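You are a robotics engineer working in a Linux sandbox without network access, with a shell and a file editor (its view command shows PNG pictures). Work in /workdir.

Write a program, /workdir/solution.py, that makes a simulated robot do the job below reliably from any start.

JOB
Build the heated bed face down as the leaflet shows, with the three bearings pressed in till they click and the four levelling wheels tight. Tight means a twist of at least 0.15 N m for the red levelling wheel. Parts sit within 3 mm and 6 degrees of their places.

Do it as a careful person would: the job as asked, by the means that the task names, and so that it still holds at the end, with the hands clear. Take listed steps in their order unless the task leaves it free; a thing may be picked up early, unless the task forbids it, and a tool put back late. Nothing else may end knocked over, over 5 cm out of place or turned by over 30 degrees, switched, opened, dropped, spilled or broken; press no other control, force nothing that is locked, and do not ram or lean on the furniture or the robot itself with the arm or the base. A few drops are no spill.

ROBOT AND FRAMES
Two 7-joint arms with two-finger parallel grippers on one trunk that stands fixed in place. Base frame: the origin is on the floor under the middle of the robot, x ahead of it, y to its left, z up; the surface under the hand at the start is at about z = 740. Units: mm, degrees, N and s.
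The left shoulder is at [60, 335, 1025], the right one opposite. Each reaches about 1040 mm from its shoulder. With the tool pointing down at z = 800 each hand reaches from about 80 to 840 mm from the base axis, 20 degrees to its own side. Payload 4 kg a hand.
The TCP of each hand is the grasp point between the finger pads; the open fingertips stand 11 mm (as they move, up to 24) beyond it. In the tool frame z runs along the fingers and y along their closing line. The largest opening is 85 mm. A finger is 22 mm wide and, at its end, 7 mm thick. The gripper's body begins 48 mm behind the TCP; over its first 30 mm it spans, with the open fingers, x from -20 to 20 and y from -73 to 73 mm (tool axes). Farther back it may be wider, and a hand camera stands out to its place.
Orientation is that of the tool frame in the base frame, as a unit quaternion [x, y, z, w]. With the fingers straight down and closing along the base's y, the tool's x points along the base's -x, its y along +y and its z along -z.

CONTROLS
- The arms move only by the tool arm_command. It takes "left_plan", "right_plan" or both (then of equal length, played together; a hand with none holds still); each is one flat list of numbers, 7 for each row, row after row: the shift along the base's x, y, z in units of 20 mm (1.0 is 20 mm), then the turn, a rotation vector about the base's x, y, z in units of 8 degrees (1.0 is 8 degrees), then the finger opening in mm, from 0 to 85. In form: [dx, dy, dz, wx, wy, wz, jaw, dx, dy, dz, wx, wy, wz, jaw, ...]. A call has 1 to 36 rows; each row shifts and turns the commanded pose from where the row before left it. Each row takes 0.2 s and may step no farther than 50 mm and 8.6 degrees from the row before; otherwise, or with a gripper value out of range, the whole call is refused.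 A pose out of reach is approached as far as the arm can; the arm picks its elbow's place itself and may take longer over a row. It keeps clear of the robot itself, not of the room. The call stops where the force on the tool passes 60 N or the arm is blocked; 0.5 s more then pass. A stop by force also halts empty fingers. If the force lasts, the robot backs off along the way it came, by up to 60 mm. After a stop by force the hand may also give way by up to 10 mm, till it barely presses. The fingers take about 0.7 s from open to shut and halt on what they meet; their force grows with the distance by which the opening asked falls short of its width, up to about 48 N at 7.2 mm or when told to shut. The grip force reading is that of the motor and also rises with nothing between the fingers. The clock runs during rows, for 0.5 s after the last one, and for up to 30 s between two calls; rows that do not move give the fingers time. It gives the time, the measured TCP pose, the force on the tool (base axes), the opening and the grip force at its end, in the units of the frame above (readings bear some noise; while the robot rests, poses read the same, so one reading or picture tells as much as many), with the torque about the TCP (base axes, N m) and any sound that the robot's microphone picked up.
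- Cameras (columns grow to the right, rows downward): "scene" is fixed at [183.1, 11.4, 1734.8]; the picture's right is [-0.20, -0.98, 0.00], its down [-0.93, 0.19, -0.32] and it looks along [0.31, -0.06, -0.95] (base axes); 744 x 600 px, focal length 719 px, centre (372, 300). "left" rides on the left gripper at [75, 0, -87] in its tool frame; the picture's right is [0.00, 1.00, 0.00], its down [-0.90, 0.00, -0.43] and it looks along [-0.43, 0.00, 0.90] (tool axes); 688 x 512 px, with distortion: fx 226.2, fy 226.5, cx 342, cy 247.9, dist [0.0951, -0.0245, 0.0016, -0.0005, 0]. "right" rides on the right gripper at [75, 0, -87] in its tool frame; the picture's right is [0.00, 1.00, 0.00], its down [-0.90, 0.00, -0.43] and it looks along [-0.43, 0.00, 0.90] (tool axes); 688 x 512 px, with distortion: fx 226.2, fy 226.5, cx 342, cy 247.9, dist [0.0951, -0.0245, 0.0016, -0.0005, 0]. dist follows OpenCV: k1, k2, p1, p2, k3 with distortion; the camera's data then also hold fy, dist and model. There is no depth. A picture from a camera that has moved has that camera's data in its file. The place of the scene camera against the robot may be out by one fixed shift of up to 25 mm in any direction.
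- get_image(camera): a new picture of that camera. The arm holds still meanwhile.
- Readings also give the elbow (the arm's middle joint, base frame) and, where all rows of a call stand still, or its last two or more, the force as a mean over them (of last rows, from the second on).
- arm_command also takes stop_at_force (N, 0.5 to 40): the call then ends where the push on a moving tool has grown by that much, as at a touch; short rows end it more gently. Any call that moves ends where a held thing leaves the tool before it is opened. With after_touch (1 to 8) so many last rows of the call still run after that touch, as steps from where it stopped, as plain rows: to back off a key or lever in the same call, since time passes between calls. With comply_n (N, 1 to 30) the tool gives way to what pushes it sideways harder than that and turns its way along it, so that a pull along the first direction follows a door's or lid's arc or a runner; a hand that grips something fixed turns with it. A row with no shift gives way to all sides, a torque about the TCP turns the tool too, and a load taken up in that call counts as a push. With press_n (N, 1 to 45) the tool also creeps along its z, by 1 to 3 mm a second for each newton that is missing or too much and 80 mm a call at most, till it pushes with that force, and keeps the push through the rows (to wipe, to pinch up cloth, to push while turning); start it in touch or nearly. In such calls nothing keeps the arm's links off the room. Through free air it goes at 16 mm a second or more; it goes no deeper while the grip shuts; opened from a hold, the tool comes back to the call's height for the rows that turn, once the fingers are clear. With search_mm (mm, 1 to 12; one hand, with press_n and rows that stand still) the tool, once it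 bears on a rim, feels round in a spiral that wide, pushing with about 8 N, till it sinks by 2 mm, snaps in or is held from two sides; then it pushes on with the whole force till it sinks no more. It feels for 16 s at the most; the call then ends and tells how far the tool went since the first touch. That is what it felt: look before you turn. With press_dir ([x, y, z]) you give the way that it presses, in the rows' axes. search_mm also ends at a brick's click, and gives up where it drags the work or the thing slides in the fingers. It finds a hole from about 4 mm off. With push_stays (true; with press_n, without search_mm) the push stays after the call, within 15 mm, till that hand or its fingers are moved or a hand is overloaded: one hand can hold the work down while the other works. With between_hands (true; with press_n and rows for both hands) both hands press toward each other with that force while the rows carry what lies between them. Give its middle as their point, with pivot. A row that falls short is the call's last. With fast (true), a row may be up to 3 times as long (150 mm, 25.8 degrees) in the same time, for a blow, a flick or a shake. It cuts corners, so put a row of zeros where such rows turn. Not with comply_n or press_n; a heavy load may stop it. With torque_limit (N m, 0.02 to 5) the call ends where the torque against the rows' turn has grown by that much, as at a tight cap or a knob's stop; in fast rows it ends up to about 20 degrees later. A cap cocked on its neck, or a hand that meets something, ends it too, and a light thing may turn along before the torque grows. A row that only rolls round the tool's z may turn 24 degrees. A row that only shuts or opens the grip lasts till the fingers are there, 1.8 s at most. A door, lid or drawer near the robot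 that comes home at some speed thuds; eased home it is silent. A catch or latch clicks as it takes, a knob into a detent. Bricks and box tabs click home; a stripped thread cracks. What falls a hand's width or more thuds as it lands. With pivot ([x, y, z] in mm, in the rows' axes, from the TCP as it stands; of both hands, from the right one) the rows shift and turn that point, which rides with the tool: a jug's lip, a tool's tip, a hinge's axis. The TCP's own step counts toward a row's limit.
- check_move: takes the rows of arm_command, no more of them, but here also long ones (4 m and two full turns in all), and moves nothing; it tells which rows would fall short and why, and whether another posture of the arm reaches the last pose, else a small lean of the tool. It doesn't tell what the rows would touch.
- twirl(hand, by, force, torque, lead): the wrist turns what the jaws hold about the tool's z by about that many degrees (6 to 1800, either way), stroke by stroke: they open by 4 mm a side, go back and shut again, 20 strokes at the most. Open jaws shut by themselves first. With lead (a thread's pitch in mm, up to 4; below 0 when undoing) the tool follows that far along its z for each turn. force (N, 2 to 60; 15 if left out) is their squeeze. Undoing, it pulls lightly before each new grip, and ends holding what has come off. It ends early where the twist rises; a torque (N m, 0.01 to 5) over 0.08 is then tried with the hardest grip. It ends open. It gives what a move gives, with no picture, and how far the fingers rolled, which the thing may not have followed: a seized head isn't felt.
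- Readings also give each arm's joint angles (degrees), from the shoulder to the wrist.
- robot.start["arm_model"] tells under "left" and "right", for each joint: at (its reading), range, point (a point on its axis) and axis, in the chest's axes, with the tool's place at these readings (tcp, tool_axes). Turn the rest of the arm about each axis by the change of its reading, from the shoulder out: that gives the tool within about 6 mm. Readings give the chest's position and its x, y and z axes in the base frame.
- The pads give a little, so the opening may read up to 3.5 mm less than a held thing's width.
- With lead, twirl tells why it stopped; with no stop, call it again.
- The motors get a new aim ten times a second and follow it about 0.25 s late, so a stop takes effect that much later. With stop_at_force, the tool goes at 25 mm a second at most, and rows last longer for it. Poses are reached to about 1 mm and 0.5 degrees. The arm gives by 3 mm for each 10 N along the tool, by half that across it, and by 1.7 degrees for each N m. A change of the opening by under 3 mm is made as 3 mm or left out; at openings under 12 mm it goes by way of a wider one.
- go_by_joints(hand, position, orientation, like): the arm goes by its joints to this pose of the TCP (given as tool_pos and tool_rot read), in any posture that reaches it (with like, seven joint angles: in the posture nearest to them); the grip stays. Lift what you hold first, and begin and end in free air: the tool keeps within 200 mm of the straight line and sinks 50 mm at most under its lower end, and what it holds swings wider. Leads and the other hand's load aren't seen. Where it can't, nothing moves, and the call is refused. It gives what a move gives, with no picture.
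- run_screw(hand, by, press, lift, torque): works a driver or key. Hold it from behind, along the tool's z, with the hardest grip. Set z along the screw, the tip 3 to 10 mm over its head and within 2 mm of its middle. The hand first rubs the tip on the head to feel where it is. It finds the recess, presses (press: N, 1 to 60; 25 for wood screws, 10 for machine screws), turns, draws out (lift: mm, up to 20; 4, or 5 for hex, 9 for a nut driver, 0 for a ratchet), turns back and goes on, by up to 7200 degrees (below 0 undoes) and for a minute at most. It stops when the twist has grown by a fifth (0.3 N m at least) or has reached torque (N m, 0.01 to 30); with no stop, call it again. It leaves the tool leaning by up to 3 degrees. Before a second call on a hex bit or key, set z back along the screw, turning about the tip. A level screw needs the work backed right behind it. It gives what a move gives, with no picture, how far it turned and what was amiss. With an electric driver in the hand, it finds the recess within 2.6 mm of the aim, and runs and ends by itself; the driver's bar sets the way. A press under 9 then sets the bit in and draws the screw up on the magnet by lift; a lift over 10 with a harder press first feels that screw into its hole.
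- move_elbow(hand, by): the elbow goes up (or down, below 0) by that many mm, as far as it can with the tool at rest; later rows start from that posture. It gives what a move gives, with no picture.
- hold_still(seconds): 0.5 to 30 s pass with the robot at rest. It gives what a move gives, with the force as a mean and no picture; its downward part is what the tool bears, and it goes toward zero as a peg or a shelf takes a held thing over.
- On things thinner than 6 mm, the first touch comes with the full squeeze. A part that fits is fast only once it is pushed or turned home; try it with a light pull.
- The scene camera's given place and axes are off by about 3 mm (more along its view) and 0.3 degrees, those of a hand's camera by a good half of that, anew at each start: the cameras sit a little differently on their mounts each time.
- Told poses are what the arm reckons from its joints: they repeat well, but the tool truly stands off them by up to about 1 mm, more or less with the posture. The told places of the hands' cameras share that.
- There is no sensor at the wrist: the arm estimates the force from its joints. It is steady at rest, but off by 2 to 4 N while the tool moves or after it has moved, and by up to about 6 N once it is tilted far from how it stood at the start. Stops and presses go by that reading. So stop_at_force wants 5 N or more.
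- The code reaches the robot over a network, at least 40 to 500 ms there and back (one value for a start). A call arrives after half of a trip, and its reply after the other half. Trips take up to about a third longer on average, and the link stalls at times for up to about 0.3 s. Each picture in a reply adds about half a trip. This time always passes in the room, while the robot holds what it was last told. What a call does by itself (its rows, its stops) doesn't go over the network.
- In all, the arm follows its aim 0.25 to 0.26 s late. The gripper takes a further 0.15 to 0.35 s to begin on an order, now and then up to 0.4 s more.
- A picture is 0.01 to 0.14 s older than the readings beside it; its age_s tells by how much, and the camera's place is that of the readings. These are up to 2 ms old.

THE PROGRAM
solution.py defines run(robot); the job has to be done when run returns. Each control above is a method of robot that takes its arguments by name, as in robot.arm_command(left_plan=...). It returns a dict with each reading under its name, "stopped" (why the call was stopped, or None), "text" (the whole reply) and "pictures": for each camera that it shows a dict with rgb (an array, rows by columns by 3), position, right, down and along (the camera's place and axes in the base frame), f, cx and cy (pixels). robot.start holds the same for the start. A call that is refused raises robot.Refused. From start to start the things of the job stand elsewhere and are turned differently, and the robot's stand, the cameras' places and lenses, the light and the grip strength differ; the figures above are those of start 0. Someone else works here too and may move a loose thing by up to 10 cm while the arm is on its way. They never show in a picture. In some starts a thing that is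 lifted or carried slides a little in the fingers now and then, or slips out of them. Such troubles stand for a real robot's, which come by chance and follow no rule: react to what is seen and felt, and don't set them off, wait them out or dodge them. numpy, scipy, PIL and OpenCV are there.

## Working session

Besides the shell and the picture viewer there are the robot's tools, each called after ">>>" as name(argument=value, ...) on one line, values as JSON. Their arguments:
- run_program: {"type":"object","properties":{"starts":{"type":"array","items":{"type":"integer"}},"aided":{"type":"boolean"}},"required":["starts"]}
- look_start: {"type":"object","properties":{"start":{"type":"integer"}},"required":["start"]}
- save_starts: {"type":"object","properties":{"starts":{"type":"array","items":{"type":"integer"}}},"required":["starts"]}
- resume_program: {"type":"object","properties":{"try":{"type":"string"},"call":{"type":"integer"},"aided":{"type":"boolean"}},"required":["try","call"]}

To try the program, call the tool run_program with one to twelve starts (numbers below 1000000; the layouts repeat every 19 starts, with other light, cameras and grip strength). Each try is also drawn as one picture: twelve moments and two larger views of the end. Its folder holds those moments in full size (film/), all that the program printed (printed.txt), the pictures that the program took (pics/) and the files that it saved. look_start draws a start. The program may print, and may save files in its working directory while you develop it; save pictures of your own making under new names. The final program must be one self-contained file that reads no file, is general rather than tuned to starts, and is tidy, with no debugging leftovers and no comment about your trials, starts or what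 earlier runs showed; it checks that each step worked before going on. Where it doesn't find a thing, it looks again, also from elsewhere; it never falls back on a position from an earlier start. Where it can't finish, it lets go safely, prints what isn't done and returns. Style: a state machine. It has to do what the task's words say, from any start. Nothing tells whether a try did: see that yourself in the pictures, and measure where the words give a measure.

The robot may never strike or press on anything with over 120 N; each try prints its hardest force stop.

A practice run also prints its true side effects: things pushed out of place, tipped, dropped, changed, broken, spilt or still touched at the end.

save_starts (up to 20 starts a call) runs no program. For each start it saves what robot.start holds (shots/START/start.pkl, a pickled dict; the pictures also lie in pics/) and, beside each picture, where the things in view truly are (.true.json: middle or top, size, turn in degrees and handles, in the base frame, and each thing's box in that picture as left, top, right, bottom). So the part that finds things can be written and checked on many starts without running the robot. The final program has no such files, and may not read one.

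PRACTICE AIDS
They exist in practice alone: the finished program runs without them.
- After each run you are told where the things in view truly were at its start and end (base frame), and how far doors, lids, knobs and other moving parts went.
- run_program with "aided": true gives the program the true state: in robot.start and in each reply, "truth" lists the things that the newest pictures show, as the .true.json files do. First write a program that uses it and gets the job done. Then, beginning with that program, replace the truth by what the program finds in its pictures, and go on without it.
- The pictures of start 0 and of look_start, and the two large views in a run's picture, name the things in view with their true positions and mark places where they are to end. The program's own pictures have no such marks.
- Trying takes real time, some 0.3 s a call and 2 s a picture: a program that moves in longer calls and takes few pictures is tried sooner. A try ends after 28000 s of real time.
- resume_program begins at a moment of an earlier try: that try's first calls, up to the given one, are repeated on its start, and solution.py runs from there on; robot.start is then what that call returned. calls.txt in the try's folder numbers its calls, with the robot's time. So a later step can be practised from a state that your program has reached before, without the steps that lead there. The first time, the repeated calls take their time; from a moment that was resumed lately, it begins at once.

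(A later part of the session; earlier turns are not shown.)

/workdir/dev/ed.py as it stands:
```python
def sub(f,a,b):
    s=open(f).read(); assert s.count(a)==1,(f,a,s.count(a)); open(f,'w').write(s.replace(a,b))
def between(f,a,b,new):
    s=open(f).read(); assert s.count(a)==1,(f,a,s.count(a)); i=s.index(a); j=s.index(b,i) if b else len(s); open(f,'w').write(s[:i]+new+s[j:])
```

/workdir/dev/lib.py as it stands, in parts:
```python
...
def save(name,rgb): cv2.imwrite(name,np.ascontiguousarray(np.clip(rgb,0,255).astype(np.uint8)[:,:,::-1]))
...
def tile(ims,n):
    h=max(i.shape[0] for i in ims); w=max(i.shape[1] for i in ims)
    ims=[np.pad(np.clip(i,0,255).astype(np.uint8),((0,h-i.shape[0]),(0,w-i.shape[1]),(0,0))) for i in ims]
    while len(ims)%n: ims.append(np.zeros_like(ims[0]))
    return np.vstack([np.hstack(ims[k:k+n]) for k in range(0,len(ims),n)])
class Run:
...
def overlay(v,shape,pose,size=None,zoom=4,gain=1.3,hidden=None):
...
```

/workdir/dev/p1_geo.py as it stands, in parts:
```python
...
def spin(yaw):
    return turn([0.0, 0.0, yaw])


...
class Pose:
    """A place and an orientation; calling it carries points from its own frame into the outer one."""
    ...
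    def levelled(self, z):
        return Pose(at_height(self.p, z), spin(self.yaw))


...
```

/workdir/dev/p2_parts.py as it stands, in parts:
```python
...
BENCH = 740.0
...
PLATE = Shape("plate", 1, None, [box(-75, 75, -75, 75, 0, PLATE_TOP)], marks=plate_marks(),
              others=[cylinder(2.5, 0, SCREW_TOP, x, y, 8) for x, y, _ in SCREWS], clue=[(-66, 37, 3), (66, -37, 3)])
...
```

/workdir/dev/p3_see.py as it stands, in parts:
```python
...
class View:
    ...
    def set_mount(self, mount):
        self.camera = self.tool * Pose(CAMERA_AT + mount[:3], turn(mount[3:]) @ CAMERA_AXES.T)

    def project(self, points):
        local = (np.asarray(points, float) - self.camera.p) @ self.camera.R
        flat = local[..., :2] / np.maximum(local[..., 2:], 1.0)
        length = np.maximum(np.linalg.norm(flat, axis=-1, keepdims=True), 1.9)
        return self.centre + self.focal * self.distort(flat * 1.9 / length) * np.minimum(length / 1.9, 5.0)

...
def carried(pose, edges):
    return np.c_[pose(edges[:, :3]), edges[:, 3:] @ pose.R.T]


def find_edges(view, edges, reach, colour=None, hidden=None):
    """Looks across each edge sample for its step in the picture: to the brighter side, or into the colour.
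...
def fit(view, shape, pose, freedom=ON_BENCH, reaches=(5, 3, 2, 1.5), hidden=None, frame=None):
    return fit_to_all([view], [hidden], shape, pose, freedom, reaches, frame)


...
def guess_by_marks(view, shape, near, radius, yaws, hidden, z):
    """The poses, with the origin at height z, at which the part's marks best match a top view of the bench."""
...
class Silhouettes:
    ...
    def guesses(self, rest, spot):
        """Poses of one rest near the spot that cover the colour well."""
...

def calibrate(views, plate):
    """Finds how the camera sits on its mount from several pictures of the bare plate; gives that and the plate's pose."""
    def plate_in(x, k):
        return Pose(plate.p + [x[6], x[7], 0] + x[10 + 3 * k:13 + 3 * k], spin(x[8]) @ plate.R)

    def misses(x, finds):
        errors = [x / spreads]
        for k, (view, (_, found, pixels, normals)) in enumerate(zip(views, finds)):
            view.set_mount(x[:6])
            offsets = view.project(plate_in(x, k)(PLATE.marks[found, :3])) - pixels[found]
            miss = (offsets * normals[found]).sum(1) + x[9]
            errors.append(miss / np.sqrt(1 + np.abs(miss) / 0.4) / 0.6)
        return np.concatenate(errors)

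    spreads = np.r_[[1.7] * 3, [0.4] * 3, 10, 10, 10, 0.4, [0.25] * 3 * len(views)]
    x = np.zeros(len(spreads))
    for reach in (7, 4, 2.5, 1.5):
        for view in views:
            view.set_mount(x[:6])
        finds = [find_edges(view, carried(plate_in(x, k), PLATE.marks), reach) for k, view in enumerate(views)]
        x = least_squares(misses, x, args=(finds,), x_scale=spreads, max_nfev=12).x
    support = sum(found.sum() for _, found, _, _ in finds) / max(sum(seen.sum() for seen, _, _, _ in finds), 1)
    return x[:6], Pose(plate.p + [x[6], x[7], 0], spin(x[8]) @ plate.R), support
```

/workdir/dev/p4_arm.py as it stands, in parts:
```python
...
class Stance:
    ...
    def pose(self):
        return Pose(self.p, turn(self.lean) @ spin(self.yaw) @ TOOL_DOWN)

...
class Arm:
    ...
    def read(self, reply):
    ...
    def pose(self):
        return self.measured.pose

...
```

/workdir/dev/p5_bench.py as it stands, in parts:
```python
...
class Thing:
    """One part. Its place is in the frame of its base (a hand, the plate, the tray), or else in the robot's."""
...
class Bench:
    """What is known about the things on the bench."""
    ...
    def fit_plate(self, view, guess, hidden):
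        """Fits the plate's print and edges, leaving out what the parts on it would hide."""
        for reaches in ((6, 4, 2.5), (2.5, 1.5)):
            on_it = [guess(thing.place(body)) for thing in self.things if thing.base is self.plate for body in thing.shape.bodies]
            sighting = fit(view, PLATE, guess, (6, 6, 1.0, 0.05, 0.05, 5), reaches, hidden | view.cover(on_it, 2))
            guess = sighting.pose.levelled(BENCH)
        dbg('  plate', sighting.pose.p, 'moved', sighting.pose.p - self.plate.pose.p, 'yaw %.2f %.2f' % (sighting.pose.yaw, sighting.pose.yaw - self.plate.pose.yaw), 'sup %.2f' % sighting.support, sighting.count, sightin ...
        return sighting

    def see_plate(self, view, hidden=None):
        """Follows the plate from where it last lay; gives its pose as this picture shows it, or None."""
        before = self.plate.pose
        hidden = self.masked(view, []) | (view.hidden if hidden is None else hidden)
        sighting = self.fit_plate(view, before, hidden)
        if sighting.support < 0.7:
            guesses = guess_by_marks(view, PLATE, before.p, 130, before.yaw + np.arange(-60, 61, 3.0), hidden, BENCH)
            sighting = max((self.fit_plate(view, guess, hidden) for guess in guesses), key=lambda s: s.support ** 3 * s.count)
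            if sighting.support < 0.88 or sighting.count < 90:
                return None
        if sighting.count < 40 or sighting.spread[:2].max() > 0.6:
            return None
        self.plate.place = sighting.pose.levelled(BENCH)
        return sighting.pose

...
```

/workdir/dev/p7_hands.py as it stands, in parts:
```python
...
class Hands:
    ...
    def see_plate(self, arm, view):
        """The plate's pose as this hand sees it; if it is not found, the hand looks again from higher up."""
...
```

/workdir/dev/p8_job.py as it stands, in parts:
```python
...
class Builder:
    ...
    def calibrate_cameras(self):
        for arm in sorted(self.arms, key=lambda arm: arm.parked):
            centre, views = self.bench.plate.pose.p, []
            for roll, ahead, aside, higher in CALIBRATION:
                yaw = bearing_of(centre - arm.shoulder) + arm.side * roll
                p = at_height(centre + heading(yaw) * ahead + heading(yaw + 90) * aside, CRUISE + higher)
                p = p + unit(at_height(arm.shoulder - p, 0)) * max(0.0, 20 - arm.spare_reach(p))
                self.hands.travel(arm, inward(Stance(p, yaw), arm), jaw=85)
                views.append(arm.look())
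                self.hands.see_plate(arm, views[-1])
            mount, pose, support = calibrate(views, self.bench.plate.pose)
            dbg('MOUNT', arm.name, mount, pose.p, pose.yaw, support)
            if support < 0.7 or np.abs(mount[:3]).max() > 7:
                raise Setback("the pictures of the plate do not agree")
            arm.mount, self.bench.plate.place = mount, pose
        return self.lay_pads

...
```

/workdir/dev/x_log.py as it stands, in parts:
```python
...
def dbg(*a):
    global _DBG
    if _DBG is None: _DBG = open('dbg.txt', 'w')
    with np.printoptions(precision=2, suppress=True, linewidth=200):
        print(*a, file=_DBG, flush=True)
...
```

```bash
cd /workdir/dev && ls /workdir/runs | tr '\n' ' ' | tail -c 1500; echo; cat x_log.py | head -70; cat p4_arm.py
```

```text
002_start3 003_start3 004_start3 005_start17 005_start6 007_start17 008_start17 009_start17 010_start17 011_start17 012_start17 013_start17 014_start19 014_start20 014_start21 014_start22 014_start23 014_start24 014_start25 014_start26 014_start27 014_start28 015_start29 015_start30 015_start31 015_start32 015_start33 015_start34 015_start35 015_start36 015_start37 016_start0 016_start17 016_start5 016_start9 017_start17 018_start1 018_start2 018_start3 018_start9 019_start10 019_start11 019_start12 019_start3 019_start4 019_start7 019_start8 019_start9 020_start10 020_start13 020_start7 021_start0 021_start14 021_start15 021_start16 021_start18 021_start6 022_start38 022_start39 022_start40 022_start41 022_start42 022_start43 022_start44 022_start45 022_start46 022_start47 023_start45 024_start43 025_start100 025_start101 025_start102 025_start103 025_start104 025_start105 025_start106 025_start107 025_start108 025_start109 026_start108 


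import pickle as _pickle, copy as _copy, time as _time, traceback as _tb
_DBG = None
RESUME = None
def dbg(*a):
    global _DBG
    if _DBG is None: _DBG = open('dbg.txt', 'w')
    with np.printoptions(precision=2, suppress=True, linewidth=200):
        print(*a, file=_DBG, flush=True)
class Log:
    def __init__(s, robot):
        s.r = robot; s.start = robot.start; s.Refused = robot.Refused; s.f = open('log.pkl', 'wb'); s.n = 0; s.t = 0; s.truth=robot.start.get('truth'); s.dump('start', {}, robot.start)
    def dump(s, n, kw, d):
        _pickle.dump((n, kw, {k: v for k, v in d.items() if k != 'pictures' or n in ('start', 'get_image')}), s.f); s.f.flush()
    def __getattr__(s, n):
        def f(**kw):
            d = getattr(s.r, n)(**kw); s.n += 1; s.dump(n, kw, d); s.t = d.get('time', s.t)
            if 'truth' in d: s.truth = d['truth']
            if n == 'get_image': dbg(f'  #{s.n} look', kw['camera'])
            elif n != 'check_move':
                std = ('time', 'chest', 'left_', 'right_', 'left joints', 'right joints')
                extra = [l for l in d['text'].split('\n') if not l.startswith(std)]
                opts = {k: v for k, v in kw.items() if 'plan' not in k and k != 'press_dir'}
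                if extra or set(opts)-{'stop_at_force'}:
                    h = kw.get('hand') or ('left' if 'left_plan' in kw else 'right')
                    dbg(f'  #{s.n} t={s.t}', n, opts, h[0], d[h + '_tool_pos'], 'F', d[h + '_force'], 'T', d[h + '_ft_torque'], 'w', d[h + '_grip_width'], '|', ' / '.join(extra)[:260])
            return d
        return f
_SHAPES = None
def _state_of(b):
    shapes = [PLATE, PAD, BRACKET, LONG_SPACER, SHORT_SPACER, CARRIAGE, WHEEL, BEARING, TRAY]
    T = [b.bench.plate] + b.bench.things if b.bench.plate else []
    ref = lambda x: None if x is None else (x.name if isinstance(x, Arm) else T.index(x))
    return dict(things=[(shapes.index(t.shape.upright), t.place.p, t.place.R, ref(t.base)) for t in T], fitted={SEATS.index(k): ref(v) for k, v in b.bench.fitted.items()},
                mat=np.packbits(b.bench.mat), bare=np.packbits(b.bench.bare), tight=[SEATS.index(k) for k in b.tight],
                arms=[dict(mount=a.mount, gains=a.gains, bias=a.bias, looks=a.looks, jaw=a.jaw, parked=a.parked, aim=(a.aim.p, a.aim.yaw, a.aim.lean)) for a in b.arms])
_STATES = {}
def checkpoint(b, state):
    dbg(f'== {state.__name__} call {b.robot.n} t={b.robot.t}')
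    _STATES[b.robot.n] = (state.__name__, _state_of(b)); _pickle.dump(_STATES, open('states.pkl', 'wb'))
    _pickle.dump(dict(mount={a.name: a.mount for a in b.arms}, gains={a.name: a.gains if a.gains is not None else np.ones(3) for a in b.arms}), open('state.pkl', 'wb'))
def resumed(b, state):
    if not RESUME: return state
    name, S = _pickle.load(open(f'/workdir/runs/{RESUME[0]}/states.pkl', 'rb'))[RESUME[1]]
    shapes = [PLATE, PAD, BRACKET, LONG_SPACER, SHORT_SPACER, CARRIAGE, WHEEL, BEARING, TRAY]
    T = [Thing(shapes[k], Pose(p, R)) for k, p, R, _ in S['things']]
    for t, (_, _, _, base) in zip(T, S['things']):
        t.base = None if base is None else (b.arms[base == 'right'] if isinstance(base, str) else T[base])
        if isinstance(t.base, Arm): t.base.load = t
    b.bench.plate, b.bench.things = T[0], T[1:]; b.bench.fitted = {SEATS[k]: T[v] for k, v in S['fitted'].items()}
    b.bench.mat = np.unpackbits(S['mat'])[:CHART_SHAPE[0] * CHART_SHAPE[1]].reshape(CHART_SHAPE) > 0; b.bench.bare = np.unpackbits(S['bare'])[:CHART_SHAPE[0] * CHART_SHAPE[1]].reshape(CHART_SHAPE) > 0 if 'bare' in S else ~b.bench.bare; b.bench.chart_mat([]); b.tight = {SEATS[k] for k in S['tight']}
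    for a, d in zip(b.arms, S['arms']):
        d = dict(d); aim = d.pop('aim'); a.__dict__.update(d); a.read(b.robot.start); a.aim = Stance(*aim)
    b.step = getattr(b, RESUME[2]) if len(RESUME) > 2 else None
    return getattr(b, name)
def experiment(b):
    return None


# ---------------------------------------------------------------- arms

WRIST_BACK = 309.5
ARM_SPAN = 722.0
ROLL_RANGE = (0.0, 335.0)
CRUISE = BENCH + 82.0


class Stance:
    """A tool pose as a place, an unwrapped yaw and a lean (a turn about a level axis)."""

    def __init__(self, p, yaw, lean=(0.0, 0.0, 0.0)):
        self.p, self.yaw, self.lean = np.array(p, float), float(yaw), np.array(lean, float)

    @property
    def pose(self):
        return Pose(self.p, turn(self.lean) @ spin(self.yaw) @ TOOL_DOWN)

    def shifted(self, shift):
        return Stance(self.p + shift, self.yaw, self.lean)

    def at(self, z):
        return Stance(at_height(self.p, z), self.yaw, self.lean)

    def toward(self, other, part):
        return Stance(self.p + (other.p - self.p) * part, self.yaw + (other.yaw - self.yaw) * part,
                      self.lean + (other.lean - self.lean) * part)

    @staticmethod
    def of(pose, near_yaw):
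        lean = lean_of(-pose.R[:, 2])
        yaw = bearing_of((turn(-lean) @ pose.R @ TOOL_DOWN)[:, 0])
        return Stance(pose.p, near_yaw + wrap(yaw - near_yaw), lean)


class Arm:
    """One arm: keeps the commanded pose, plays paths and takes pictures."""

    def __init__(self, robot, name):
        self.robot, self.name = robot, name
        self.side = 1 if name == "left" else -1
        self.shoulder = np.array(robot.start["chest position"], float) + [60.0, 335.0 * self.side, 0.0]
        self.mount = np.zeros(6)
        self.gains = None
        self.load, self.as_gripped, self.parked = None, None, False
        self.bias, self.looks = np.zeros(3), 0
        self.jaw, self.clicks = 85.0, 0
        self.read(robot.start)
        self.aim = self.measured

    def read(self, reply):
        self.reply = reply
        self.width = float(reply[self.name + "_grip_width"])
        self.force = np.array(reply[self.name + "_force"], float)  # dbg(
        self.twist = float(reply[self.name + "_ft_torque"][2])
        self.clicks += any("heard" in line and ("snap" in line or "click" in line) for line in reply["text"].splitlines())
        self.reading = np.array(reply[self.name + "_tool_pos"], float)
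        pose = Pose(self.reading + self.bias, Rotation.from_quat(reply[self.name + "_tool_rot"]).as_matrix())
        forearm = bearing_of(pose([0, 0, -WRIST_BACK]) - reply[self.name + "_elbow"])
        self.measured = Stance.of(pose, forearm + self.side * (180 - reply[self.name + "_joint angles"][6]))

    @property
    def pose(self):
        return self.measured.pose

    def spare_reach(self, p, lean=(0.0, 0.0, 0.0)):
        """How much farther the arm could stretch with the tool over that place, high enough to travel."""
        return ARM_SPAN - np.linalg.norm(at_height(p, max(p[2], CRUISE)) + turn(lean) @ UP * WRIST_BACK - self.shoulder)

    def yaw_range(self, p):
        """The least and the greatest yaw that the wrist can take at that place."""
        out = bearing_of(np.asarray(p) - self.shoulder)
        return sorted(out + self.side * roll for roll in ROLL_RANGE)

    def stance_for(self, pose):
        """The tool pose as a stance whose yaw is as near to the wrist's range as whole turns can bring it."""
        return Stance.of(pose, np.mean(self.yaw_range(pose.p)))

    def can_take(self, stance):
        low, high = self.yaw_range(stance.p)
        return self.spare_reach(stance.p, stance.lean) > 5 and low + 5 <= stance.yaw <= high - 5

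    def send(self, rows, goal, **options):
        reply = self.robot.arm_command(**{self.name + "_plan": [float(x) for row in rows for x in row]}, **options)
        self.read(reply)
        miss = self.measured.p - goal.p
        if reply["stopped"] or "press_n" in options or np.linalg.norm(miss) > 4.0:
            self.aim = self.measured
        else:
            self.aim = goal if options else goal.toward(self.measured, 0.2)
        return reply

    def move(self, *goals, jaw=None, step=45.0, rest=0, **options):
        """Goes through the stances in straight lines; tells whether the path was played to its end."""
        if jaw is not None:
            self.jaw = float(np.clip(jaw, 0, 85))
        path = [self.aim]
        for goal in goals:
            start = path[-1]
            swing = np.hypot(goal.yaw - start.yaw, np.linalg.norm(goal.lean - start.lean))
            n = int(max(1, np.ceil(np.linalg.norm(goal.p - start.p) / step), np.ceil(swing / 8.0)))
            path += [start.toward(goal, (k + 1) / n) for k in range(n)]
        path += [path[-1]] * rest
        rows = [np.r_[(b.p - a.p) / 20, turn_vector(b.pose.R @ a.pose.R.T) / 8, self.jaw] for a, b in zip(path, path[1:])]
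        for first in range(0, len(rows), 36):
            last = min(first + 36, len(rows))
            if self.send(rows[first:last], path[last], **options)["stopped"]:
                return False
        return np.linalg.norm(self.measured.p - path[-1].p) < 8.0

    def roll(self, by, lead=0.0, **options):
        """Turns the upright tool, following a thread of that lead; tells whether it went all the way."""
        n, climb = int(abs(by) // 23.5) + 1, lead * by / 360
        rows = [[0, 0, climb / n / 20, 0, 0, by / n / 8, self.jaw]] * n
        return not self.send(rows, Stance(self.aim.p + climb * UP, self.aim.yaw + by), **options)["stopped"]

    def grip(self, jaw):
        self.jaw = float(np.clip(jaw, 0, 85))
        self.send([[0] * 6 + [self.jaw]], self.aim)
        return self.width

    def look(self):
        picture = self.robot.get_image(camera=self.name)["pictures"][self.name]
        if self.gains is None:
            self.gains = white_balance(picture["rgb"])
        view = View(picture, self.width, self.mount, self.gains)
        self.looks += 1
        change = (view.tool.p - self.reading - self.bias) / min(self.looks, 12)
        self.bias = self.bias + change
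        self.aim, self.measured = self.aim.shifted(change), self.measured.shifted(change)
        return view
```

```bash
cd /workdir/dev && cat ed.py && cp p3_see.py /tmp/p3_old.py && python3 - <<'E'
from ed import *
s=open('p3_see.py').read()
i=s.index('def calibrate(views, plate):')
s=s[:i]+'''def calibrate(views, guesses):
    """Finds how the camera sits on its mount from pictures of the bare plate, given the plate's pose in each.

    Gives the mount's error, the plate's pose, and the share of its edges that agree with both.
    """
    def plate_in(x, k):
        return Pose(plate.p + [x[6], x[7], 0] + x[10 + 3 * k:13 + 3 * k], spin(x[8]) @ plate.R)

    def misses(x):
        for k, (view, (_, found, pixels, normals)) in enumerate(zip(views, finds)):
            view.set_mount(x[:6])
            offsets = view.project(plate_in(x, k)(PLATE.marks[found, :3])) - pixels[found]
            yield from (offsets * normals[found]).sum(1) + x[9]

    def errors(x):
        miss = np.fromiter(misses(x), float)
        return np.r_[x / spreads, miss / np.sqrt(1 + np.abs(miss) / 0.4) / 0.6]

    spreads = np.r_[[1.7] * 3, [0.4] * 3, 10, 10, 10, 0.4, [0.25] * 3 * len(views)]
    x, plate = np.zeros(len(spreads)), guesses[-1].levelled(BENCH)
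    poses = [fit(view, PLATE, guess, (6, 6, 5, 0.4, 0.4, 5), (6, 4, 2.5, 1.5)).pose for view, guess in zip(views, guesses)]
    for reach in (2.5, 2.5, 1.5):
        finds = [find_edges(view, carried(pose, PLATE.marks), reach) for view, pose in zip(views, poses)]
        x = least_squares(errors, x, x_scale=spreads, max_nfev=20).x
        poses = [plate_in(x, k) for k in range(len(views))]
        agreeing = sum(abs(miss) < 0.8 for miss in misses(x))
    return x[:6], Pose(plate.p + [x[6], x[7], 0], spin(x[8]) @ plate.R), agreeing / max(sum(seen.sum() for seen, *_ in finds), 1)
'''
open('p3_see.py','w').write(s)
E
cat > t26.py <<'E'
from lib import *
import time,re
from multiprocessing import Pool
def one(run):
    out=[]
    try: R=Run('/workdir/runs/'+run); S=pickle.load(open(f'/workdir/runs/{run}/states.pkl','rb'))
    except Exception as e: return ''
    cs=[k for k,v in S.items() if v[0]=='calibrate_cameras']; ls=[k for k,v in S.items() if v[0]=='lay_pads']
    if not cs or not ls: return ''
    c1=min(ls); c0=max(c for c in cs if c<c1); old=dict(R.mount); R.mount={h:np.zeros(6) for h in old}
    p,Rm=S[c0][1]['things'][0][1:3]; b=Bench(); b.plate=Thing(PLATE,Pose(p,Rm))
    pics=[i for i in R.pics if c0<i<=c1]
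    hs=[]
    for i in pics:
        h=R.L[i][1]['camera']
        if h not in hs: hs.append(h)
    for h in hs:
        views=[];gs=[];fails=0
        for i in pics:
            if R.L[i][1]['camera']!=h: continue
            v=R.view(i); g=b.see_plate(v)
            if g is None: fails+=1; continue
            views.append(v); gs.append(g)
        t=time.time(); m,pose,sup=calibrate(views,gs); b.plate.place=pose
        out.append(f'{run} {h[0]} n{len(views)} f{fails} {m} d {np.abs(m-old[h]).max():.2f} sup {sup:.3f} t {time.time()-t:.1f}')
    return '\n'.join(out)
if __name__=='__main__':
    runs=sorted(os.path.basename(p) for a in sys.argv[1:] for p in glob.glob('/workdir/runs/'+a))
    with Pool(4) as P:
        for r in P.imap(one,runs):
            if r: print(r,flush=True)
E
nproc; OMP_NUM_THREADS=1 timeout 550 python3 t26.py '026*' '022*' '021*' '019*'
```

```text
def sub(f,a,b):
    s=open(f).read(); assert s.count(a)==1,(f,a,s.count(a)); open(f,'w').write(s.replace(a,b))
def between(f,a,b,new):
    s=open(f).read(); assert s.count(a)==1,(f,a,s.count(a)); i=s.index(a); j=s.index(b,i) if b else len(s); open(f,'w').write(s[:i]+new+s[j:])
2
019_start10 r n5 f0 [0.82 1.64 1.18 0.11 0.03 0.07] d 0.00 sup 0.994 t 1.2
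019_start10 l n5 f0 [ 0.45 -0.4   0.62 -0.05 -0.22  0.18] d 0.00 sup 0.997 t 1.1
019_start11 r n5 f0 [ 1.96 -0.04 -1.7   0.08 -0.17 -0.64] d 0.82 sup 0.934 t 1.7
019_start11 l n5 f0 [ 0.08 -1.99  0.34  0.04 -0.17  0.11] d 0.00 sup 0.994 t 0.8
019_start12 l n5 f0 [ 0.12  0.55 -1.74 -0.28 -0.01 -0.15] d 0.00 sup 0.997 t 1.1
019_start12 r n5 f0 [-0.57  0.62  4.   -0.17 -0.1   0.07] d 0.01 sup 0.989 t 1.1
019_start3 r n5 f0 [ 1.92  0.13 -1.05  0.01 -0.22 -0.02] d 0.00 sup 0.993 t 1.1
019_start3 l n5 f0 [ 1.2   1.29  0.38 -0.   -0.12 -0.13] d 0.00 sup 0.996 t 1.1
019_start4 r n5 f0 [ 0.18 -0.43  1.83 -0.08 -0.11 -0.32] d 0.00 sup 0.995 t 0.6
019_start4 l n5 f0 [-0.06  0.71  0.37 -0.18 -0.19 -0.14] d 0.00 sup 0.996 t 1.2
019_start7 r n5 f0 [-0.55 -1.4   1.58 -0.04  0.04  0.05] d 0.00 sup 0.994 t 1.0
019_start7 l n5 f0 [-1.11 -0.38  1.21 -0.07 -0.24 -0.03] d 0.00 sup 0.997 t 1.3
019_start8 r n5 f0 [-0.94 -2.33  1.64 -0.16 -0.09  0.13] d 0.00 sup 0.994 t 1.0
019_start8 l n5 f0 [-0.71  0.12  2.12  0.26 -0.07 -0.09] d 0.00 sup 0.992 t 1.1
019_start9 r n5 f0 [-0.44  0.32  1.12  0.02 -0.22 -0.06] d 0.00 sup 0.992 t 1.2
019_start9 l n5 f0 [ 1.    2.45 -3.21  0.14 -0.13 -0.09] d 0.01 sup 0.995 t 1.0
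021_start0 r n5 f0 [ 0.42  2.89 -0.38 -0.17 -0.05  0.22] d 0.88 sup 0.995 t 0.6
021_start0 l n5 f0 [ 2.42  0.08 -4.3   0.04 -0.16 -0.67] d 0.55 sup 0.926 t 1.9
021_start14 r n5 f0 [ 0.22  0.44 -1.17  0.01 -0.18  0.04] d 0.00 sup 0.994 t 1.0
021_start14 l n5 f0 [ 2.24  1.52 -0.59  0.07 -0.11  0.02] d 0.00 sup 0.995 t 1.3
021_start15 r n5 f0 [ 1.31  0.69  0.07 -0.06 -0.21  0.22] d 0.00 sup 0.995 t 1.2
021_start15 l n5 f0 [ 1.15 -0.22 -1.59  0.12 -0.22  0.1 ] d 0.00 sup 0.998 t 1.0
021_start16 r n5 f0 [ 1.74 -0.03 -1.88  0.07 -0.19  0.17] d 0.00 sup 0.994 t 1.0
021_start16 l n5 f0 [ 0.96  1.29 -1.76 -0.07 -0.2  -0.06] d 0.00 sup 0.994 t 0.8
021_start18 r n5 f0 [ 0.93  0.15  0.35  0.03 -0.34 -0.12] d 0.00 sup 0.991 t 0.9
021_start18 l n5 f1 [-1.65 -0.98  4.46  0.15 -0.05 -0.32] d 0.08 sup 0.996 t 1.1
021_start6 r n5 f0 [ 0.95  1.54  1.54  0.1  -0.29 -0.08] d 0.00 sup 0.991 t 1.2
021_start6 l n5 f0 [ 0.93 -0.23  4.47 -0.12 -0.12 -0.06] d 0.00 sup 0.995 t 1.1
022_start38 r n5 f0 [-0.58 -0.05  0.53 -0.06 -0.32  0.02] d 0.00 sup 0.992 t 1.1
022_start38 l n5 f0 [ 0.94  0.54  1.23  0.13 -0.06 -0.01] d 0.00 sup 0.997 t 1.1
022_start39 r n5 f0 [ 0.45 -0.39  0.32 -0.08 -0.08  0.1 ] d 0.00 sup 0.995 t 1.0
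022_start39 l n5 f0 [ 1.37 -1.5   2.57 -0.14 -0.31  0.19] d 0.00 sup 0.995 t 1.1
022_start40 r n5 f0 [ 0.66 -0.72  1.23 -0.04 -0.14  0.03] d 0.00 sup 0.996 t 1.1
022_start40 l n5 f0 [-1.66 -0.06  0.62  0.12 -0.18  0.01] d 0.00 sup 0.997 t 0.6
022_start41 r n5 f0 [-0.56  0.37  1.77 -0.24 -0.07 -0.12] d 0.00 sup 0.995 t 1.0
022_start41 l n5 f0 [-0.5   0.03  0.61 -0.12 -0.32  0.01] d 0.00 sup 0.997 t 1.1
022_start42 r n5 f0 [-0.31  1.14  3.75 -0.03 -0.03  0.1 ] d 0.00 sup 0.996 t 1.0
022_start42 l n5 f0 [ 0.55 -2.47  0.23 -0.03 -0.11 -0.13] d 0.00 sup 0.996 t 1.0
022_start43 r n5 f0 [-1.19  0.59  1.66  0.01 -0.16  0.05] d 0.00 sup 0.995 t 1.1
022_start43 l n5 f0 [-0.37  0.12  1.86  0.05 -0.16 -0.07] d 0.00 sup 0.993 t 0.9
022_start44 r n5 f0 [-1.33 -1.23  3.17 -0.   -0.2   0.13] d 0.00 sup 0.984 t 1.2
022_start44 l n5 f0 [ 2.38  1.06 -1.28 -0.13 -0.27 -0.14] d 0.00 sup 0.995 t 0.7
022_start45 r n5 f0 [ 1.99  2.47 -0.43 -0.01 -0.02  0.04] d 0.00 sup 0.996 t 1.1
022_start45 l n5 f0 [ 0.3   0.91  0.47  0.06 -0.14 -0.11] d 0.00 sup 0.997 t 1.1
022_start46 r n5 f0 [ 0.92  1.52 -0.42  0.11 -0.09  0.26] d 0.00 sup 0.995 t 1.1
022_start46 l n5 f0 [-2.44  1.26  4.22 -0.2  -0.19  0.14] d 0.00 sup 0.995 t 1.0
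022_start47 r n5 f0 [ 0.09  1.97  0.43 -0.12 -0.09  0.16] d 0.00 sup 0.991 t 1.1
022_start47 l n5 f0 [ 1.43  0.56 -2.47  0.08 -0.24 -0.22] d 0.00 sup 0.996 t 1.0
026_start108 r n5 f2 [-1.33  1.11  4.84  0.03 -0.05  0.08] d 0.15 sup 0.994 t 1.1
026_start108 l n5 f0 [ 2.    1.89 -3.24 -0.17 -0.25 -0.11] d 1.68 sup 0.995 t 0.6
```

```bash
cd /workdir/dev && cat > t27.py <<'E'
from lib import *
run,h=sys.argv[1:3]
R=Run('/workdir/runs/'+run); S=pickle.load(open(f'/workdir/runs/{run}/states.pkl','rb'))
cs=[k for k,v in S.items() if v[0]=='calibrate_cameras']; ls=[k for k,v in S.items() if v[0]=='lay_pads']
c1=min(ls); c0=max(c for c in cs if c<c1); old=dict(R.mount); R.mount={h:np.zeros(6) for h in old}; print(old)
p,Rm=S[c0][1]['things'][0][1:3]; b=Bench(); b.plate=Thing(PLATE,Pose(p,Rm)); ims=[]
for i in [i for i in R.pics if c0<i<=c1]:
    v=R.view(i); g=b.see_plate(v)
    if g is None: print(i,'none'); continue
    s=fit(v, PLATE, g, (6, 6, 5, 0.4, 0.4, 5), (6, 4, 2.5, 1.5))
    print(i,R.L[i][1]['camera'],g.p,'%.2f'%g.yaw,'|',s.pose.p,'%.2f'%s.pose.yaw,s.pose.lean,'%.2f'%s.support,s.count, R.L[i][2]['pictures'][R.L[i][1]['camera']].get('age_s'))
    if R.L[i][1]['camera']==h: ims.append(overlay(v,PLATE,s.pose,size=500,zoom=1.2))
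save('/tmp/a.png',tile(ims,3))
E
python3 t27.py 019_start11 right; python3 t27.py 021_start0 left; grep -h MOUNT /workdir/runs/0{14,15,16,18,19,20,21}*/dbg.txt | awk '{print $NF}' | sort | head -8
```

```text
{'left': array([ 0.08, -1.99,  0.34,  0.04, -0.17,  0.11]), 'right': array([ 2.77,  0.38, -1.72,  0.09, -0.18,  0.11])}
13 right [590.75  19.95 738.12] -85.77 | [590.76  19.92 738.23] -85.77 [ 0.28  0.13 -0.  ] 0.73 356 0.037
15 right [593.44  17.93 738.57] -85.83 | [593.47  17.87 738.51] -85.80 [ 0.41  0.05 -0.  ] 0.99 472 0.029
17 right [591.24  18.48 738.3 ] -85.80 | [591.18  18.46 738.22] -85.80 [ 0.26 -0.27  0.  ] 1.00 454 0.041
19 right [590.67  20.67 738.1 ] -85.79 | [590.63  20.67 738.08] -85.77 [-0.04 -0.22  0.  ] 0.99 447 0.047
21 right [592.49  22.45 738.21] -85.82 | [592.48  22.44 738.15] -85.81 [ 0.11 -0.08  0.  ] 0.99 480 0.029
25 left [591.67  21.73 740.17] -85.80 | [591.7   21.73 740.24] -85.81 [ 0.14  0.11 -0.  ] 0.99 428 0.048
27 left [589.62  19.97 740.25] -85.78 | [589.59  19.97 740.28] -85.78 [-0.05 -0.08  0.  ] 0.99 483 0.026
29 left [590.71  17.68 740.18] -85.76 | [590.64  17.68 740.18] -85.75 [-0.06 -0.29  0.  ] 1.00 450 0.048
31 left [593.29  17.82 740.59] -85.77 | [593.2   17.81 740.6 ] -85.75 [ 0.15 -0.29  0.  ] 0.99 443 0.054
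33 left [593.99  20.11 740.31] -85.79 | [593.98  20.09 740.37] -85.82 [ 0.32 -0.08  0.  ] 0.99 485 0.023
{'left': array([ 2.58, -0.48, -4.14, -0.07, -0.2 , -0.56]), 'right': array([ 0.23,  2.01, -0.39, -0.08, -0.02, -0.54])}
55 right [569.75 -30.92 739.66] -126.03 | [569.71 -30.9  739.54] -126.00 [-0.23 -0.14  0.  ] 1.00 451 0.03
57 right [565.93 -28.97 739.55] -125.91 | [565.93 -28.97 739.56] -125.91 [-0.03  0.04  0.  ] 0.99 481 0.029
59 right [565.95 -25.21 739.46] -125.91 | [565.95 -25.22 739.41] -125.92 [ 0.15 -0.11  0.  ] 1.00 428 0.015
61 right [570.05 -24.29 739.51] -125.91 | [570.   -24.27 739.58] -125.90 [ 0.06 -0.34  0.  ] 1.00 435 0.038
63 right [572.02 -27.54 739.94] -125.90 | [571.94 -27.46 739.85] -125.91 [-0.17 -0.33  0.  ] 0.99 484 0.038
67 left [570.94 -28.99 735.32] -126.29 | [570.93 -29.01 735.3 ] -126.30 [ 0.05 -0.05  0.  ] 0.99 448 0.038
69 left [569.24 -26.76 735.56] -126.31 | [569.22 -26.72 735.54] -126.29 [-0.14 -0.03  0.  ] 0.99 476 0.037
71 left [566.64 -27.58 735.68] -126.26 | [566.59 -27.56 735.56] -126.24 [-0.12 -0.19  0.  ] 1.00 454 0.024
73 left [566.38 -30.47 735.78] -126.25 | [566.32 -30.45 735.68] -126.24 [-0.03 -0.27  0.  ] 1.00 454 0.023
75 left [564.95 -28.42 735.83] -126.31 | [564.96 -28.45 735.82] -126.31 [ 0.13 -0.14  0.  ] 0.71 348 0.046
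0.8760757314974182
0.9394862864606008
0.9572425828970331
0.9956464954288202
0.9957555178268251
0.9961554891072192
0.9961554891072192
0.9961554891072192
```

```bash
cd /workdir/dev && grep -h '^  plate' /workdir/runs/0{19,21,22,26}*/dbg.txt | sed 's/.*sup \([0-9.]*\) .*/\1/' | sort | uniq -c | tr '\n' ';' | tr -s ' '; echo; grep '^  plate' /workdir/runs/0{19,21,22,26}*/dbg.txt | grep -E 'sup 0\.[78]' | sed 's/.workdir.runs.//; s/dbg.txt: *plate//' | cut -c1-130 | head -60
```

```text
 4 0.10; 1 0.11; 3 0.13; 3 0.14; 4 0.16; 1 0.17; 1 0.18; 2 0.19; 1 0.20; 4 0.21; 3 0.22; 2 0.23; 2 0.24; 2 0.26; 1 0.30; 1 0.32; 1 0.35; 1 0.42; 1 0.45; 1 0.46; 1 0.47; 1 0.52; 3 0.53; 3 0.56; 4 0.58; 1 0.60; 1 0.61; 4 0.63; 4 0.64; 6 0.67; 1 0.68; 2 0.69; 3 0.70; 2 0.71; 7 0.72; 1 0.75; 3 0.76; 2 0.77; 3 0.78; 1 0.80; 1 0.81; 1 0.90; 5 0.93; 10 0.94; 32 0.95; 35 0.96; 38 0.97; 72 0.98; 289 0.99; 1276 1.00;
019_start11/ [590.75  19.95 738.12] moved [-0.51 -1.06 -1.88] yaw -85.77 0.04 sup 0.72 352 [0.08 0.04 0.12 0.06]
021_start0/ [564.94 -28.42 735.83] moved [-1.43  2.05 -4.17] yaw -126.31 -0.06 sup 0.72 349 [0.1  0.06 0.16 0.07]
021_start15/ [574.63  66.76 740.17] moved [-6.3  -3.45  0.17] yaw 83.40 -5.25 sup 0.71 302 [0.08 0.04 0.11 0.08]
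021_start16/ [575.96  12.85 740.3 ] moved [ 0.47 -0.83  0.3 ] yaw -82.41 0.05 sup 0.70 103 [0.14 0.07 0.37 0.1 ]
021_start16/ [575.96  12.78 740.02] moved [ 0.   -0.07  0.02] yaw -82.35 0.06 sup 0.71 104 [0.14 0.07 0.37 0.1 ]
021_start16/ [582.66  11.7  740.19] moved [ 0.94 -2.4   0.19] yaw -82.79 -0.48 sup 0.72 105 [0.11 0.07 0.33 0.09]
021_start18/ [585.51  41.86 740.27] moved [0.28 0.13 0.27] yaw -101.55 -0.25 sup 0.75 110 [0.1  0.07 0.47 0.09]
021_start18/ [580.48  42.02 740.15] moved [-0.05 -1.31  0.15] yaw -101.46 0.13 sup 0.72 106 [0.11 0.07 0.47 0.09]
021_start18/ [580.03  41.36 740.26] moved [-0.45 -0.67  0.26] yaw -101.42 0.04 sup 0.72 113 [0.1  0.07 0.48 0.08]
021_start18/ [578.91  41.52 740.28] moved [-1.12  0.16  0.28] yaw -101.47 -0.05 sup 0.70 111 [0.11 0.07 0.48 0.09]
021_start6/ [568.04  31.82 744.19] moved [0.02 0.66 4.19] yaw -92.76 0.01 sup 0.81 392 [0.08 0.04 0.13 0.06]
026_start108/ [552.     8.91 744.55] moved [ 11.95 -11.78   4.55] yaw -98.19 -11.92 sup 0.76 307 [0.07 0.04 0.15 0.07]
026_start108/ [552.03   8.92 744.61] moved [ 11.98 -11.76   4.61] yaw -98.18 -11.92 sup 0.80 321 [0.07 0.03 0.13 0.07]
026_start108/ [552.     8.91 744.55] moved [ 11.95 -11.78   4.55] yaw -98.18 -11.92 sup 0.76 307 [0.07 0.04 0.15 0.07]
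026_start108/ [552.01   8.91 744.56] moved [ 11.95 -11.77   4.56] yaw -98.19 -11.92 sup 0.76 307 [0.07 0.04 0.15 0.07]
026_start108/ [554.69   7.41 745.26] moved [ 1.94 -1.64  5.26] yaw -98.18 -0.02 sup 0.78 337 [0.05 0.04 0.11 0.06]
026_start108/ [554.69   7.41 745.26] moved [ 1.94 -1.64  5.26] yaw -98.18 -0.02 sup 0.78 337 [0.06 0.04 0.11 0.06]
026_start108/ [554.68   7.41 745.25] moved [ 1.94 -1.64  5.25] yaw -98.18 -0.02 sup 0.77 334 [0.06 0.04 0.11 0.06]
026_start108/ [556.85   8.63 739.8 ] moved [11.51  2.53 -0.2 ] yaw -97.98 0.02 sup 0.72 137 [0.14 0.05 0.29 0.09]
026_start108/ [516.41 -61.29 739.22] moved [-30.58 -72.16  -0.78] yaw -91.72 6.24 sup 0.78 97 [0.38 0.26 0.64 0.1 ]
026_start108/ [556.55   8.93 739.75] moved [11.35  2.46 -0.25] yaw -97.90 0.15 sup 0.70 136 [0.14 0.06 0.27 0.09]
026_start108/ [549.64   3.89 739.69] moved [ 0.79 -3.89 -0.31] yaw -97.80 0.20 sup 0.77 113 [0.4  0.6  0.94 0.28]
026_start108/ [550.5   10.3  739.46] moved [ 1.65  2.52 -0.54] yaw -97.87 0.12 sup 0.72 110 [0.23 0.55 0.9  0.19]
```

```bash
cd /workdir/dev && grep -n -B3 -A4 -E '^  plate.*sup 0\.7' /workdir/runs/021_start1[568]/dbg.txt | sed 's/.workdir.runs.021_//; s/dbg.txt//' | cut -c1-150 | head -70
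```

```text
start15/-23-  plate [586.33  65.41 740.22] moved [ 5.4  -4.81  0.22] yaw 83.43 -5.22 sup 1.00 399 [0.05 0.03 0.09 0.05]
start15/-24-  plate [586.33  65.41 740.22] moved [ 5.4  -4.81  0.22] yaw 83.43 -5.22 sup 1.00 399 [0.05 0.03 0.09 0.05]
start15/-25-  plate [586.33  65.41 740.22] moved [ 5.4  -4.81  0.22] yaw 83.43 -5.22 sup 1.00 399 [0.05 0.03 0.09 0.05]
start15/:26:  plate [574.63  66.76 740.17] moved [-6.3  -3.45  0.17] yaw 83.40 -5.25 sup 0.71 302 [0.08 0.04 0.11 0.08]
start15/-27-== make_room call 32 t=70.8
start15/-28-ROOM [586.33  65.41 740.  ] [580.  70. 740.] []
start15/-29-== calibrate_cameras call 32 t=70.8
start15/-30-  #34 look right
--
start16/-1081-  probe [0.4  0.69] miss [ 0.43 -0.69] [ 1.43 -0.79] left 4.63 of 7.0 F [-2.5 -2.8  9.8]
start16/-1082-  #1027 look right
start16/-1083-  slide [-0.    0.   -2.74] sup 0.51 TAKEN
start16/:1084:  plate [575.96  12.85 740.3 ] moved [ 0.47 -0.83  0.3 ] yaw -82.41 0.05 sup 0.70 103 [0.14 0.07 0.37 0.1 ]
start16/-1085-  carriage [ 0.9   0.25 21.02] 0.1335541990011393 0.2530541012216405 145
start16/-1086-  #1031 t=1492.5 arm_command {'stop_at_force': 6} r [555.0, 8.1, 795.5] F [1.0, -0.3, 0.9] T [0.1, 0.26, 0.05] w 24.0 | stopped in row 5
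start16/-1087-  probe [-0.4  -0.69] miss [-0.98  0.42] [-0.48 -0.18] left 6.85 of 7.0 F [ 1.  -0.3  0.9]
start16/-1088-  #1033 look right
start16/-1089-  slide [0. 0. 0.] sup 0.00 
start16/:1090:  plate [575.96  12.78 740.02] moved [ 0.   -0.07  0.02] yaw -82.35 0.06 sup 0.71 104 [0.14 0.07 0.37 0.1 ]
start16/-1091-  carriage [ 0.75  0.36 20.97] 0.23155454251059382 0.27721088435374147 163
start16/-1092-  #1036 t=1497.8 arm_command {'stop_at_force': 6} r [556.2, 8.8, 795.6] F [-0.4, -0.1, 1.3] T [-0.22, 0.04, 0.02] w 24.0 | stopped in ro
start16/-1093-  probe [-0.4   0.69] miss [0.53 0.39] [0.63 0.49] left 7.26 of 7.0 F [-0.4 -0.1  1.3]
start16/-1094-  #1038 look right
--
start16/-1108-  probe [1.6 0. ] miss [ 0.17 -1.42] [ 1.37 -2.42] left 9.16 of 7.0 F [-0.1  0.   0.1]
start16/-1109-  #1052 look right
start16/-1110-  slide [ 0.   -0.    4.12] sup 0.63 TAKEN
start16/:1111:  plate [582.66  11.7  740.19] moved [ 0.94 -2.4   0.19] yaw -82.79 -0.48 sup 0.72 105 [0.11 0.07 0.33 0.09]
start16/-1112-  carriage [ 0.79  0.23 20.94] 0.061639031178003734 0.2621527777777778 151
start16/-1113-  #1055 t=1518.2 arm_command {'stop_at_force': 6} r [562.7, 9.6, 800.0] F [-0.3, -0.8, 1.4] T [-0.06, 0.03, 0.01] w 24.0 | stopped in ro
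start16/-1114-  probe [-1.6  0. ] miss [-0.08  1.9 ] [0.62 2.2 ] left 6.84 of 7.0 F [-0.3 -0.8  1.4]
start16/-1115-  #1057 look right
--
start18/-716-  probe [-1.13 -1.13] miss [-0.74  1.33] [-1.04  1.43] left 13.67 of 7.0 F [ 0.4 -0.1  0. ]
start18/-717-  #544 look left
start18/-718-  slide [0.   0.   1.63] sup 0.10 
start18/:719:  plate [585.51  41.86 740.27] moved [0.28 0.13 0.27] yaw -101.55 -0.25 sup 0.75 110 [0.1  0.07 0.47 0.09]
start18/-720-  carriage [ 0.26  0.31 21.02] 0.030662653037040855 0.21011058451816747 133
start18/-721-  #547 t=991.5 arm_command {'stop_at_force': 6} l [562.5, 45.9, 805.3] F [1.0, 0.5, -1.6] T [-0.01, 0.02, 0.04] w 24.1 | stopped in row 4
start18/-722-  probe [0.  1.6] miss [ 1.31 -0.22] [ 1.11 -0.12] left 9.99 of 7.0 F [ 1.   0.5 -1.6]
start18/-723-  #549 look left
--
start18/-796-FIT bearing [  0. -26.  27.] left
start18/-797-  #598 look left
start18/-798-  slide [ 0. -0.  0.] sup 0.00 
start18/:799:  plate [580.48  42.02 740.15] moved [-0.05 -1.31  0.15] yaw -101.46 0.13 sup 0.72 106 [0.11 0.07 0.47 0.09]
start18/-800-  carriage [ 0.15  0.3  20.97] 0.03679968869408867 0.2059282371294852 132
start18/-801-  #603 t=1081.4 arm_command {'stop_at_force': 6} l [556.4, 46.0, 808.8] F [0.1, 2.6, 0.5] T [-0.32, -0.08, 0.22] w 24.1 | stopped in row 
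start18/-802-  probe [0. 0.] miss [ 0.58 -0.02] [ 0.78 -0.52] left 12.66 of 7.0 F [0.1 2.6 0.5]
start18/-803-  #605 look left
start18/-804-  slide [0. 0. 0.] sup 0.00 
start18/:805:  plate [580.03  41.36 740.26] moved [-0.45 -0.67  0.26] yaw -101.42 0.04 sup 0.72 113 [0.1  0.07 0.48 0.08]
start18/-806-  carriage [ 0.32  0.28 20.99] -0.07509044094081219 0.20621931260229132 126
start18/-807-  #609 t=1088.6 arm_command {'stop_at_force': 6} l [555.9, 45.3, 808.6] F [0.8, 2.5, 1.3] T [-0.36, -0.01, 0.09] w 24.1 | stopped in row 
start18/-808-  probe [0. 0.] miss [0.29 0.18] [ 0.79 -0.42] left 12.34 of 7.0 F [0.8 2.5 1.3]
start18/-809-  #611 look left
start18/-810-  slide [0. 0. 0.] sup 0.00 
start18/:811:  plate [578.91  41.52 740.28] moved [-1.12  0.16  0.28] yaw -101.47 -0.05 sup 0.70 111 [0.11 0.07 0.48 0.09]
start18/-812-  carriage [ 0.33  0.11 21.  ] -0.04752452593220369 0.21202003338898165 127
start18/-813-  #616 t=1097.0 arm_command {'stop_at_force': 6} l [553.9, 44.1, 808.1] F [1.1, 0.1, -0.3] T [0.0, 0.11, 0.15] w 24.1 | stopped in row 6 
start18/-814-  probe [0.8 0. ] miss [-1.03 -1.19] [ 0.07 -1.79] left 11.77 of 7.0 F [ 1.1  0.1 -0.3]
start18/-815-  #618 look left
```

```bash
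cd /workdir/dev && python3 - <<'E'
from ed import *
sub('p5_bench.py','''            guess = sighting.pose.levelled(BENCH)
        dbg('  plate',''','''            guess = sighting.pose
        dbg('  plate',''')
between('p5_bench.py','''        if sighting.support < 0.7:
            guesses = guess_by_marks(view, PLATE''','''            return None
        self.plate.place = sighting''','''        if sighting.support < 0.88:
            guesses = guess_by_marks(view, PLATE, before.p, 130, before.yaw + np.arange(-60, 61, 3.0), hidden, BENCH)
            rivals = [self.fit_plate(view, guess, hidden) for guess in guesses]
            sighting = max((rival for rival in rivals if rival.support >= 0.88 and rival.count >= 90),
                           key=lambda rival: rival.support ** 3 * rival.count, default=sighting)
        if sighting.support < 0.7 or sighting.count < 40 or sighting.spread[:2].max() > 0.6:
''')
sub('p3_see.py','for reach in (2.5, 2.5, 1.5):\n        finds','for reach in (2.5, 4, 2.5, 1.5):\n        finds')
sub('p8_job.py','centre, views = self.bench.plate.pose.p, []','centre, views, guesses = self.bench.plate.pose.p, [], []')
sub('p8_job.py','''                self.hands.see_plate(arm, views[-1])
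            mount, pose, support = calibrate(views, self.bench.plate.pose)''','''                guesses.append(self.hands.see_plate(arm, views[-1]))
            mount, pose, support = calibrate(views, guesses)''')
sub('p8_job.py','if support < 0.7 or np.abs(mount[:3]).max() > 7:','if support < 0.96 - 0.03 * self.setbacks or np.abs(mount[:3]).max() > 9:')
E
sed -n '/def fit_plate/,/def see_seat/p' p5_bench.py; OMP_NUM_THREADS=1 timeout 570 python3 t26.py '026*' '021*' '019_start11' '014*' '015*' '022_start44' | cut -c1-110
```

```text
    def fit_plate(self, view, guess, hidden):
        """Fits the plate's print and edges, leaving out what the parts on it would hide."""
        for reaches in ((6, 4, 2.5), (2.5, 1.5)):
            on_it = [guess(thing.place(body)) for thing in self.things if thing.base is self.plate for body in thing.shape.bodies]
            sighting = fit(view, PLATE, guess, (6, 6, 1.0, 0.05, 0.05, 5), reaches, hidden | view.cover(on_it, 2))
            guess = sighting.pose
        dbg('  plate', sighting.pose.p, 'moved', sighting.pose.p - self.plate.pose.p, 'yaw %.2f %.2f' % (sighting.pose.yaw, sighting.pose.yaw - self.plate.pose.yaw), 'sup %.2f' % sighting.support, sighting.count, sighting.spread[[0, 1, 2, 5]])
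        return sighting

    def see_plate(self, view, hidden=None):
        """Follows the plate from where it last lay; gives its pose as this picture shows it, or None."""
        before = self.plate.pose
        hidden = self.masked(view, []) | (view.hidden if hidden is None else hidden)
        sighting = self.fit_plate(view, before, hidden)
        if sighting.support < 0.88:
            guesses = guess_by_marks(view, PLATE, before.p, 130, before.yaw + np.arange(-60, 61, 3.0), hidden, BENCH)
            rivals = [self.fit_plate(view, guess, hidden) for guess in guesses]
            sighting = max((rival for rival in rivals if rival.support >= 0.88 and rival.count >= 90),
                           key=lambda rival: rival.support ** 3 * rival.count, default=sighting)
        if sighting.support < 0.7 or sighting.count < 40 or sighting.spread[:2].max() > 0.6:
            return None
        self.plate.place = sighting.pose.levelled(BENCH)
        return sighting.pose

    def see_seat(self, view, plate, seat):
019_start11 r n5 f0 [ 2.77  0.39 -1.72  0.09 -0.18  0.11] d 0.00 sup 0.992 t 1.7
019_start11 l n5 f0 [ 0.08 -1.99  0.34  0.04 -0.17  0.11] d 0.00 sup 0.994 t 1.6
021_start0 r n5 f0 [ 0.42  2.89 -0.38 -0.17 -0.05  0.22] d 0.88 sup 0.995 t 1.6
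021_start0 l n5 f0 [ 2.68 -0.39 -4.44  0.05 -0.07  0.04] d 0.60 sup 0.995 t 1.7
021_start14 r n5 f0 [ 0.22  0.43 -1.17  0.01 -0.18  0.04] d 0.00 sup 0.994 t 1.5
021_start14 l n5 f0 [ 2.24  1.52 -0.59  0.07 -0.11  0.02] d 0.00 sup 0.995 t 1.5
021_start15 r n5 f0 [ 1.31  0.69  0.07 -0.06 -0.21  0.22] d 0.00 sup 0.995 t 1.5
021_start15 l n5 f0 [ 1.15 -0.22 -1.59  0.12 -0.22  0.1 ] d 0.00 sup 0.997 t 1.4
021_start16 r n5 f0 [ 1.74 -0.03 -1.88  0.07 -0.19  0.17] d 0.00 sup 0.994 t 1.5
021_start16 l n5 f0 [ 0.97  1.29 -1.76 -0.07 -0.2  -0.06] d 0.00 sup 0.994 t 1.7
021_start18 r n5 f0 [ 0.93  0.15  0.35  0.03 -0.34 -0.12] d 0.00 sup 0.991 t 1.6
021_start18 l n6 f0 [-1.75 -1.08  4.48  0.11 -0.02 -0.29] d 0.07 sup 0.995 t 2.0
021_start6 r n5 f0 [ 0.95  1.54  1.54  0.1  -0.29 -0.08] d 0.00 sup 0.991 t 1.5
021_start6 l n5 f0 [ 0.93 -0.23  4.47 -0.12 -0.12 -0.06] d 0.00 sup 0.995 t 1.4
022_start44 r n5 f0 [-1.33 -1.23  3.17 -0.01 -0.2   0.13] d 0.00 sup 0.984 t 1.7
022_start44 l n5 f0 [ 2.38  1.06 -1.28 -0.13 -0.27 -0.14] d 0.00 sup 0.995 t 1.7
026_start108 r n7 f0 [-1.37  1.13  4.91  0.03 -0.05  0.18] d 0.06 sup 0.994 t 1.2
026_start108 l n5 f0 [ 2.    1.89 -3.24 -0.17 -0.25 -0.11] d 1.68 sup 0.995 t 0.8
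```

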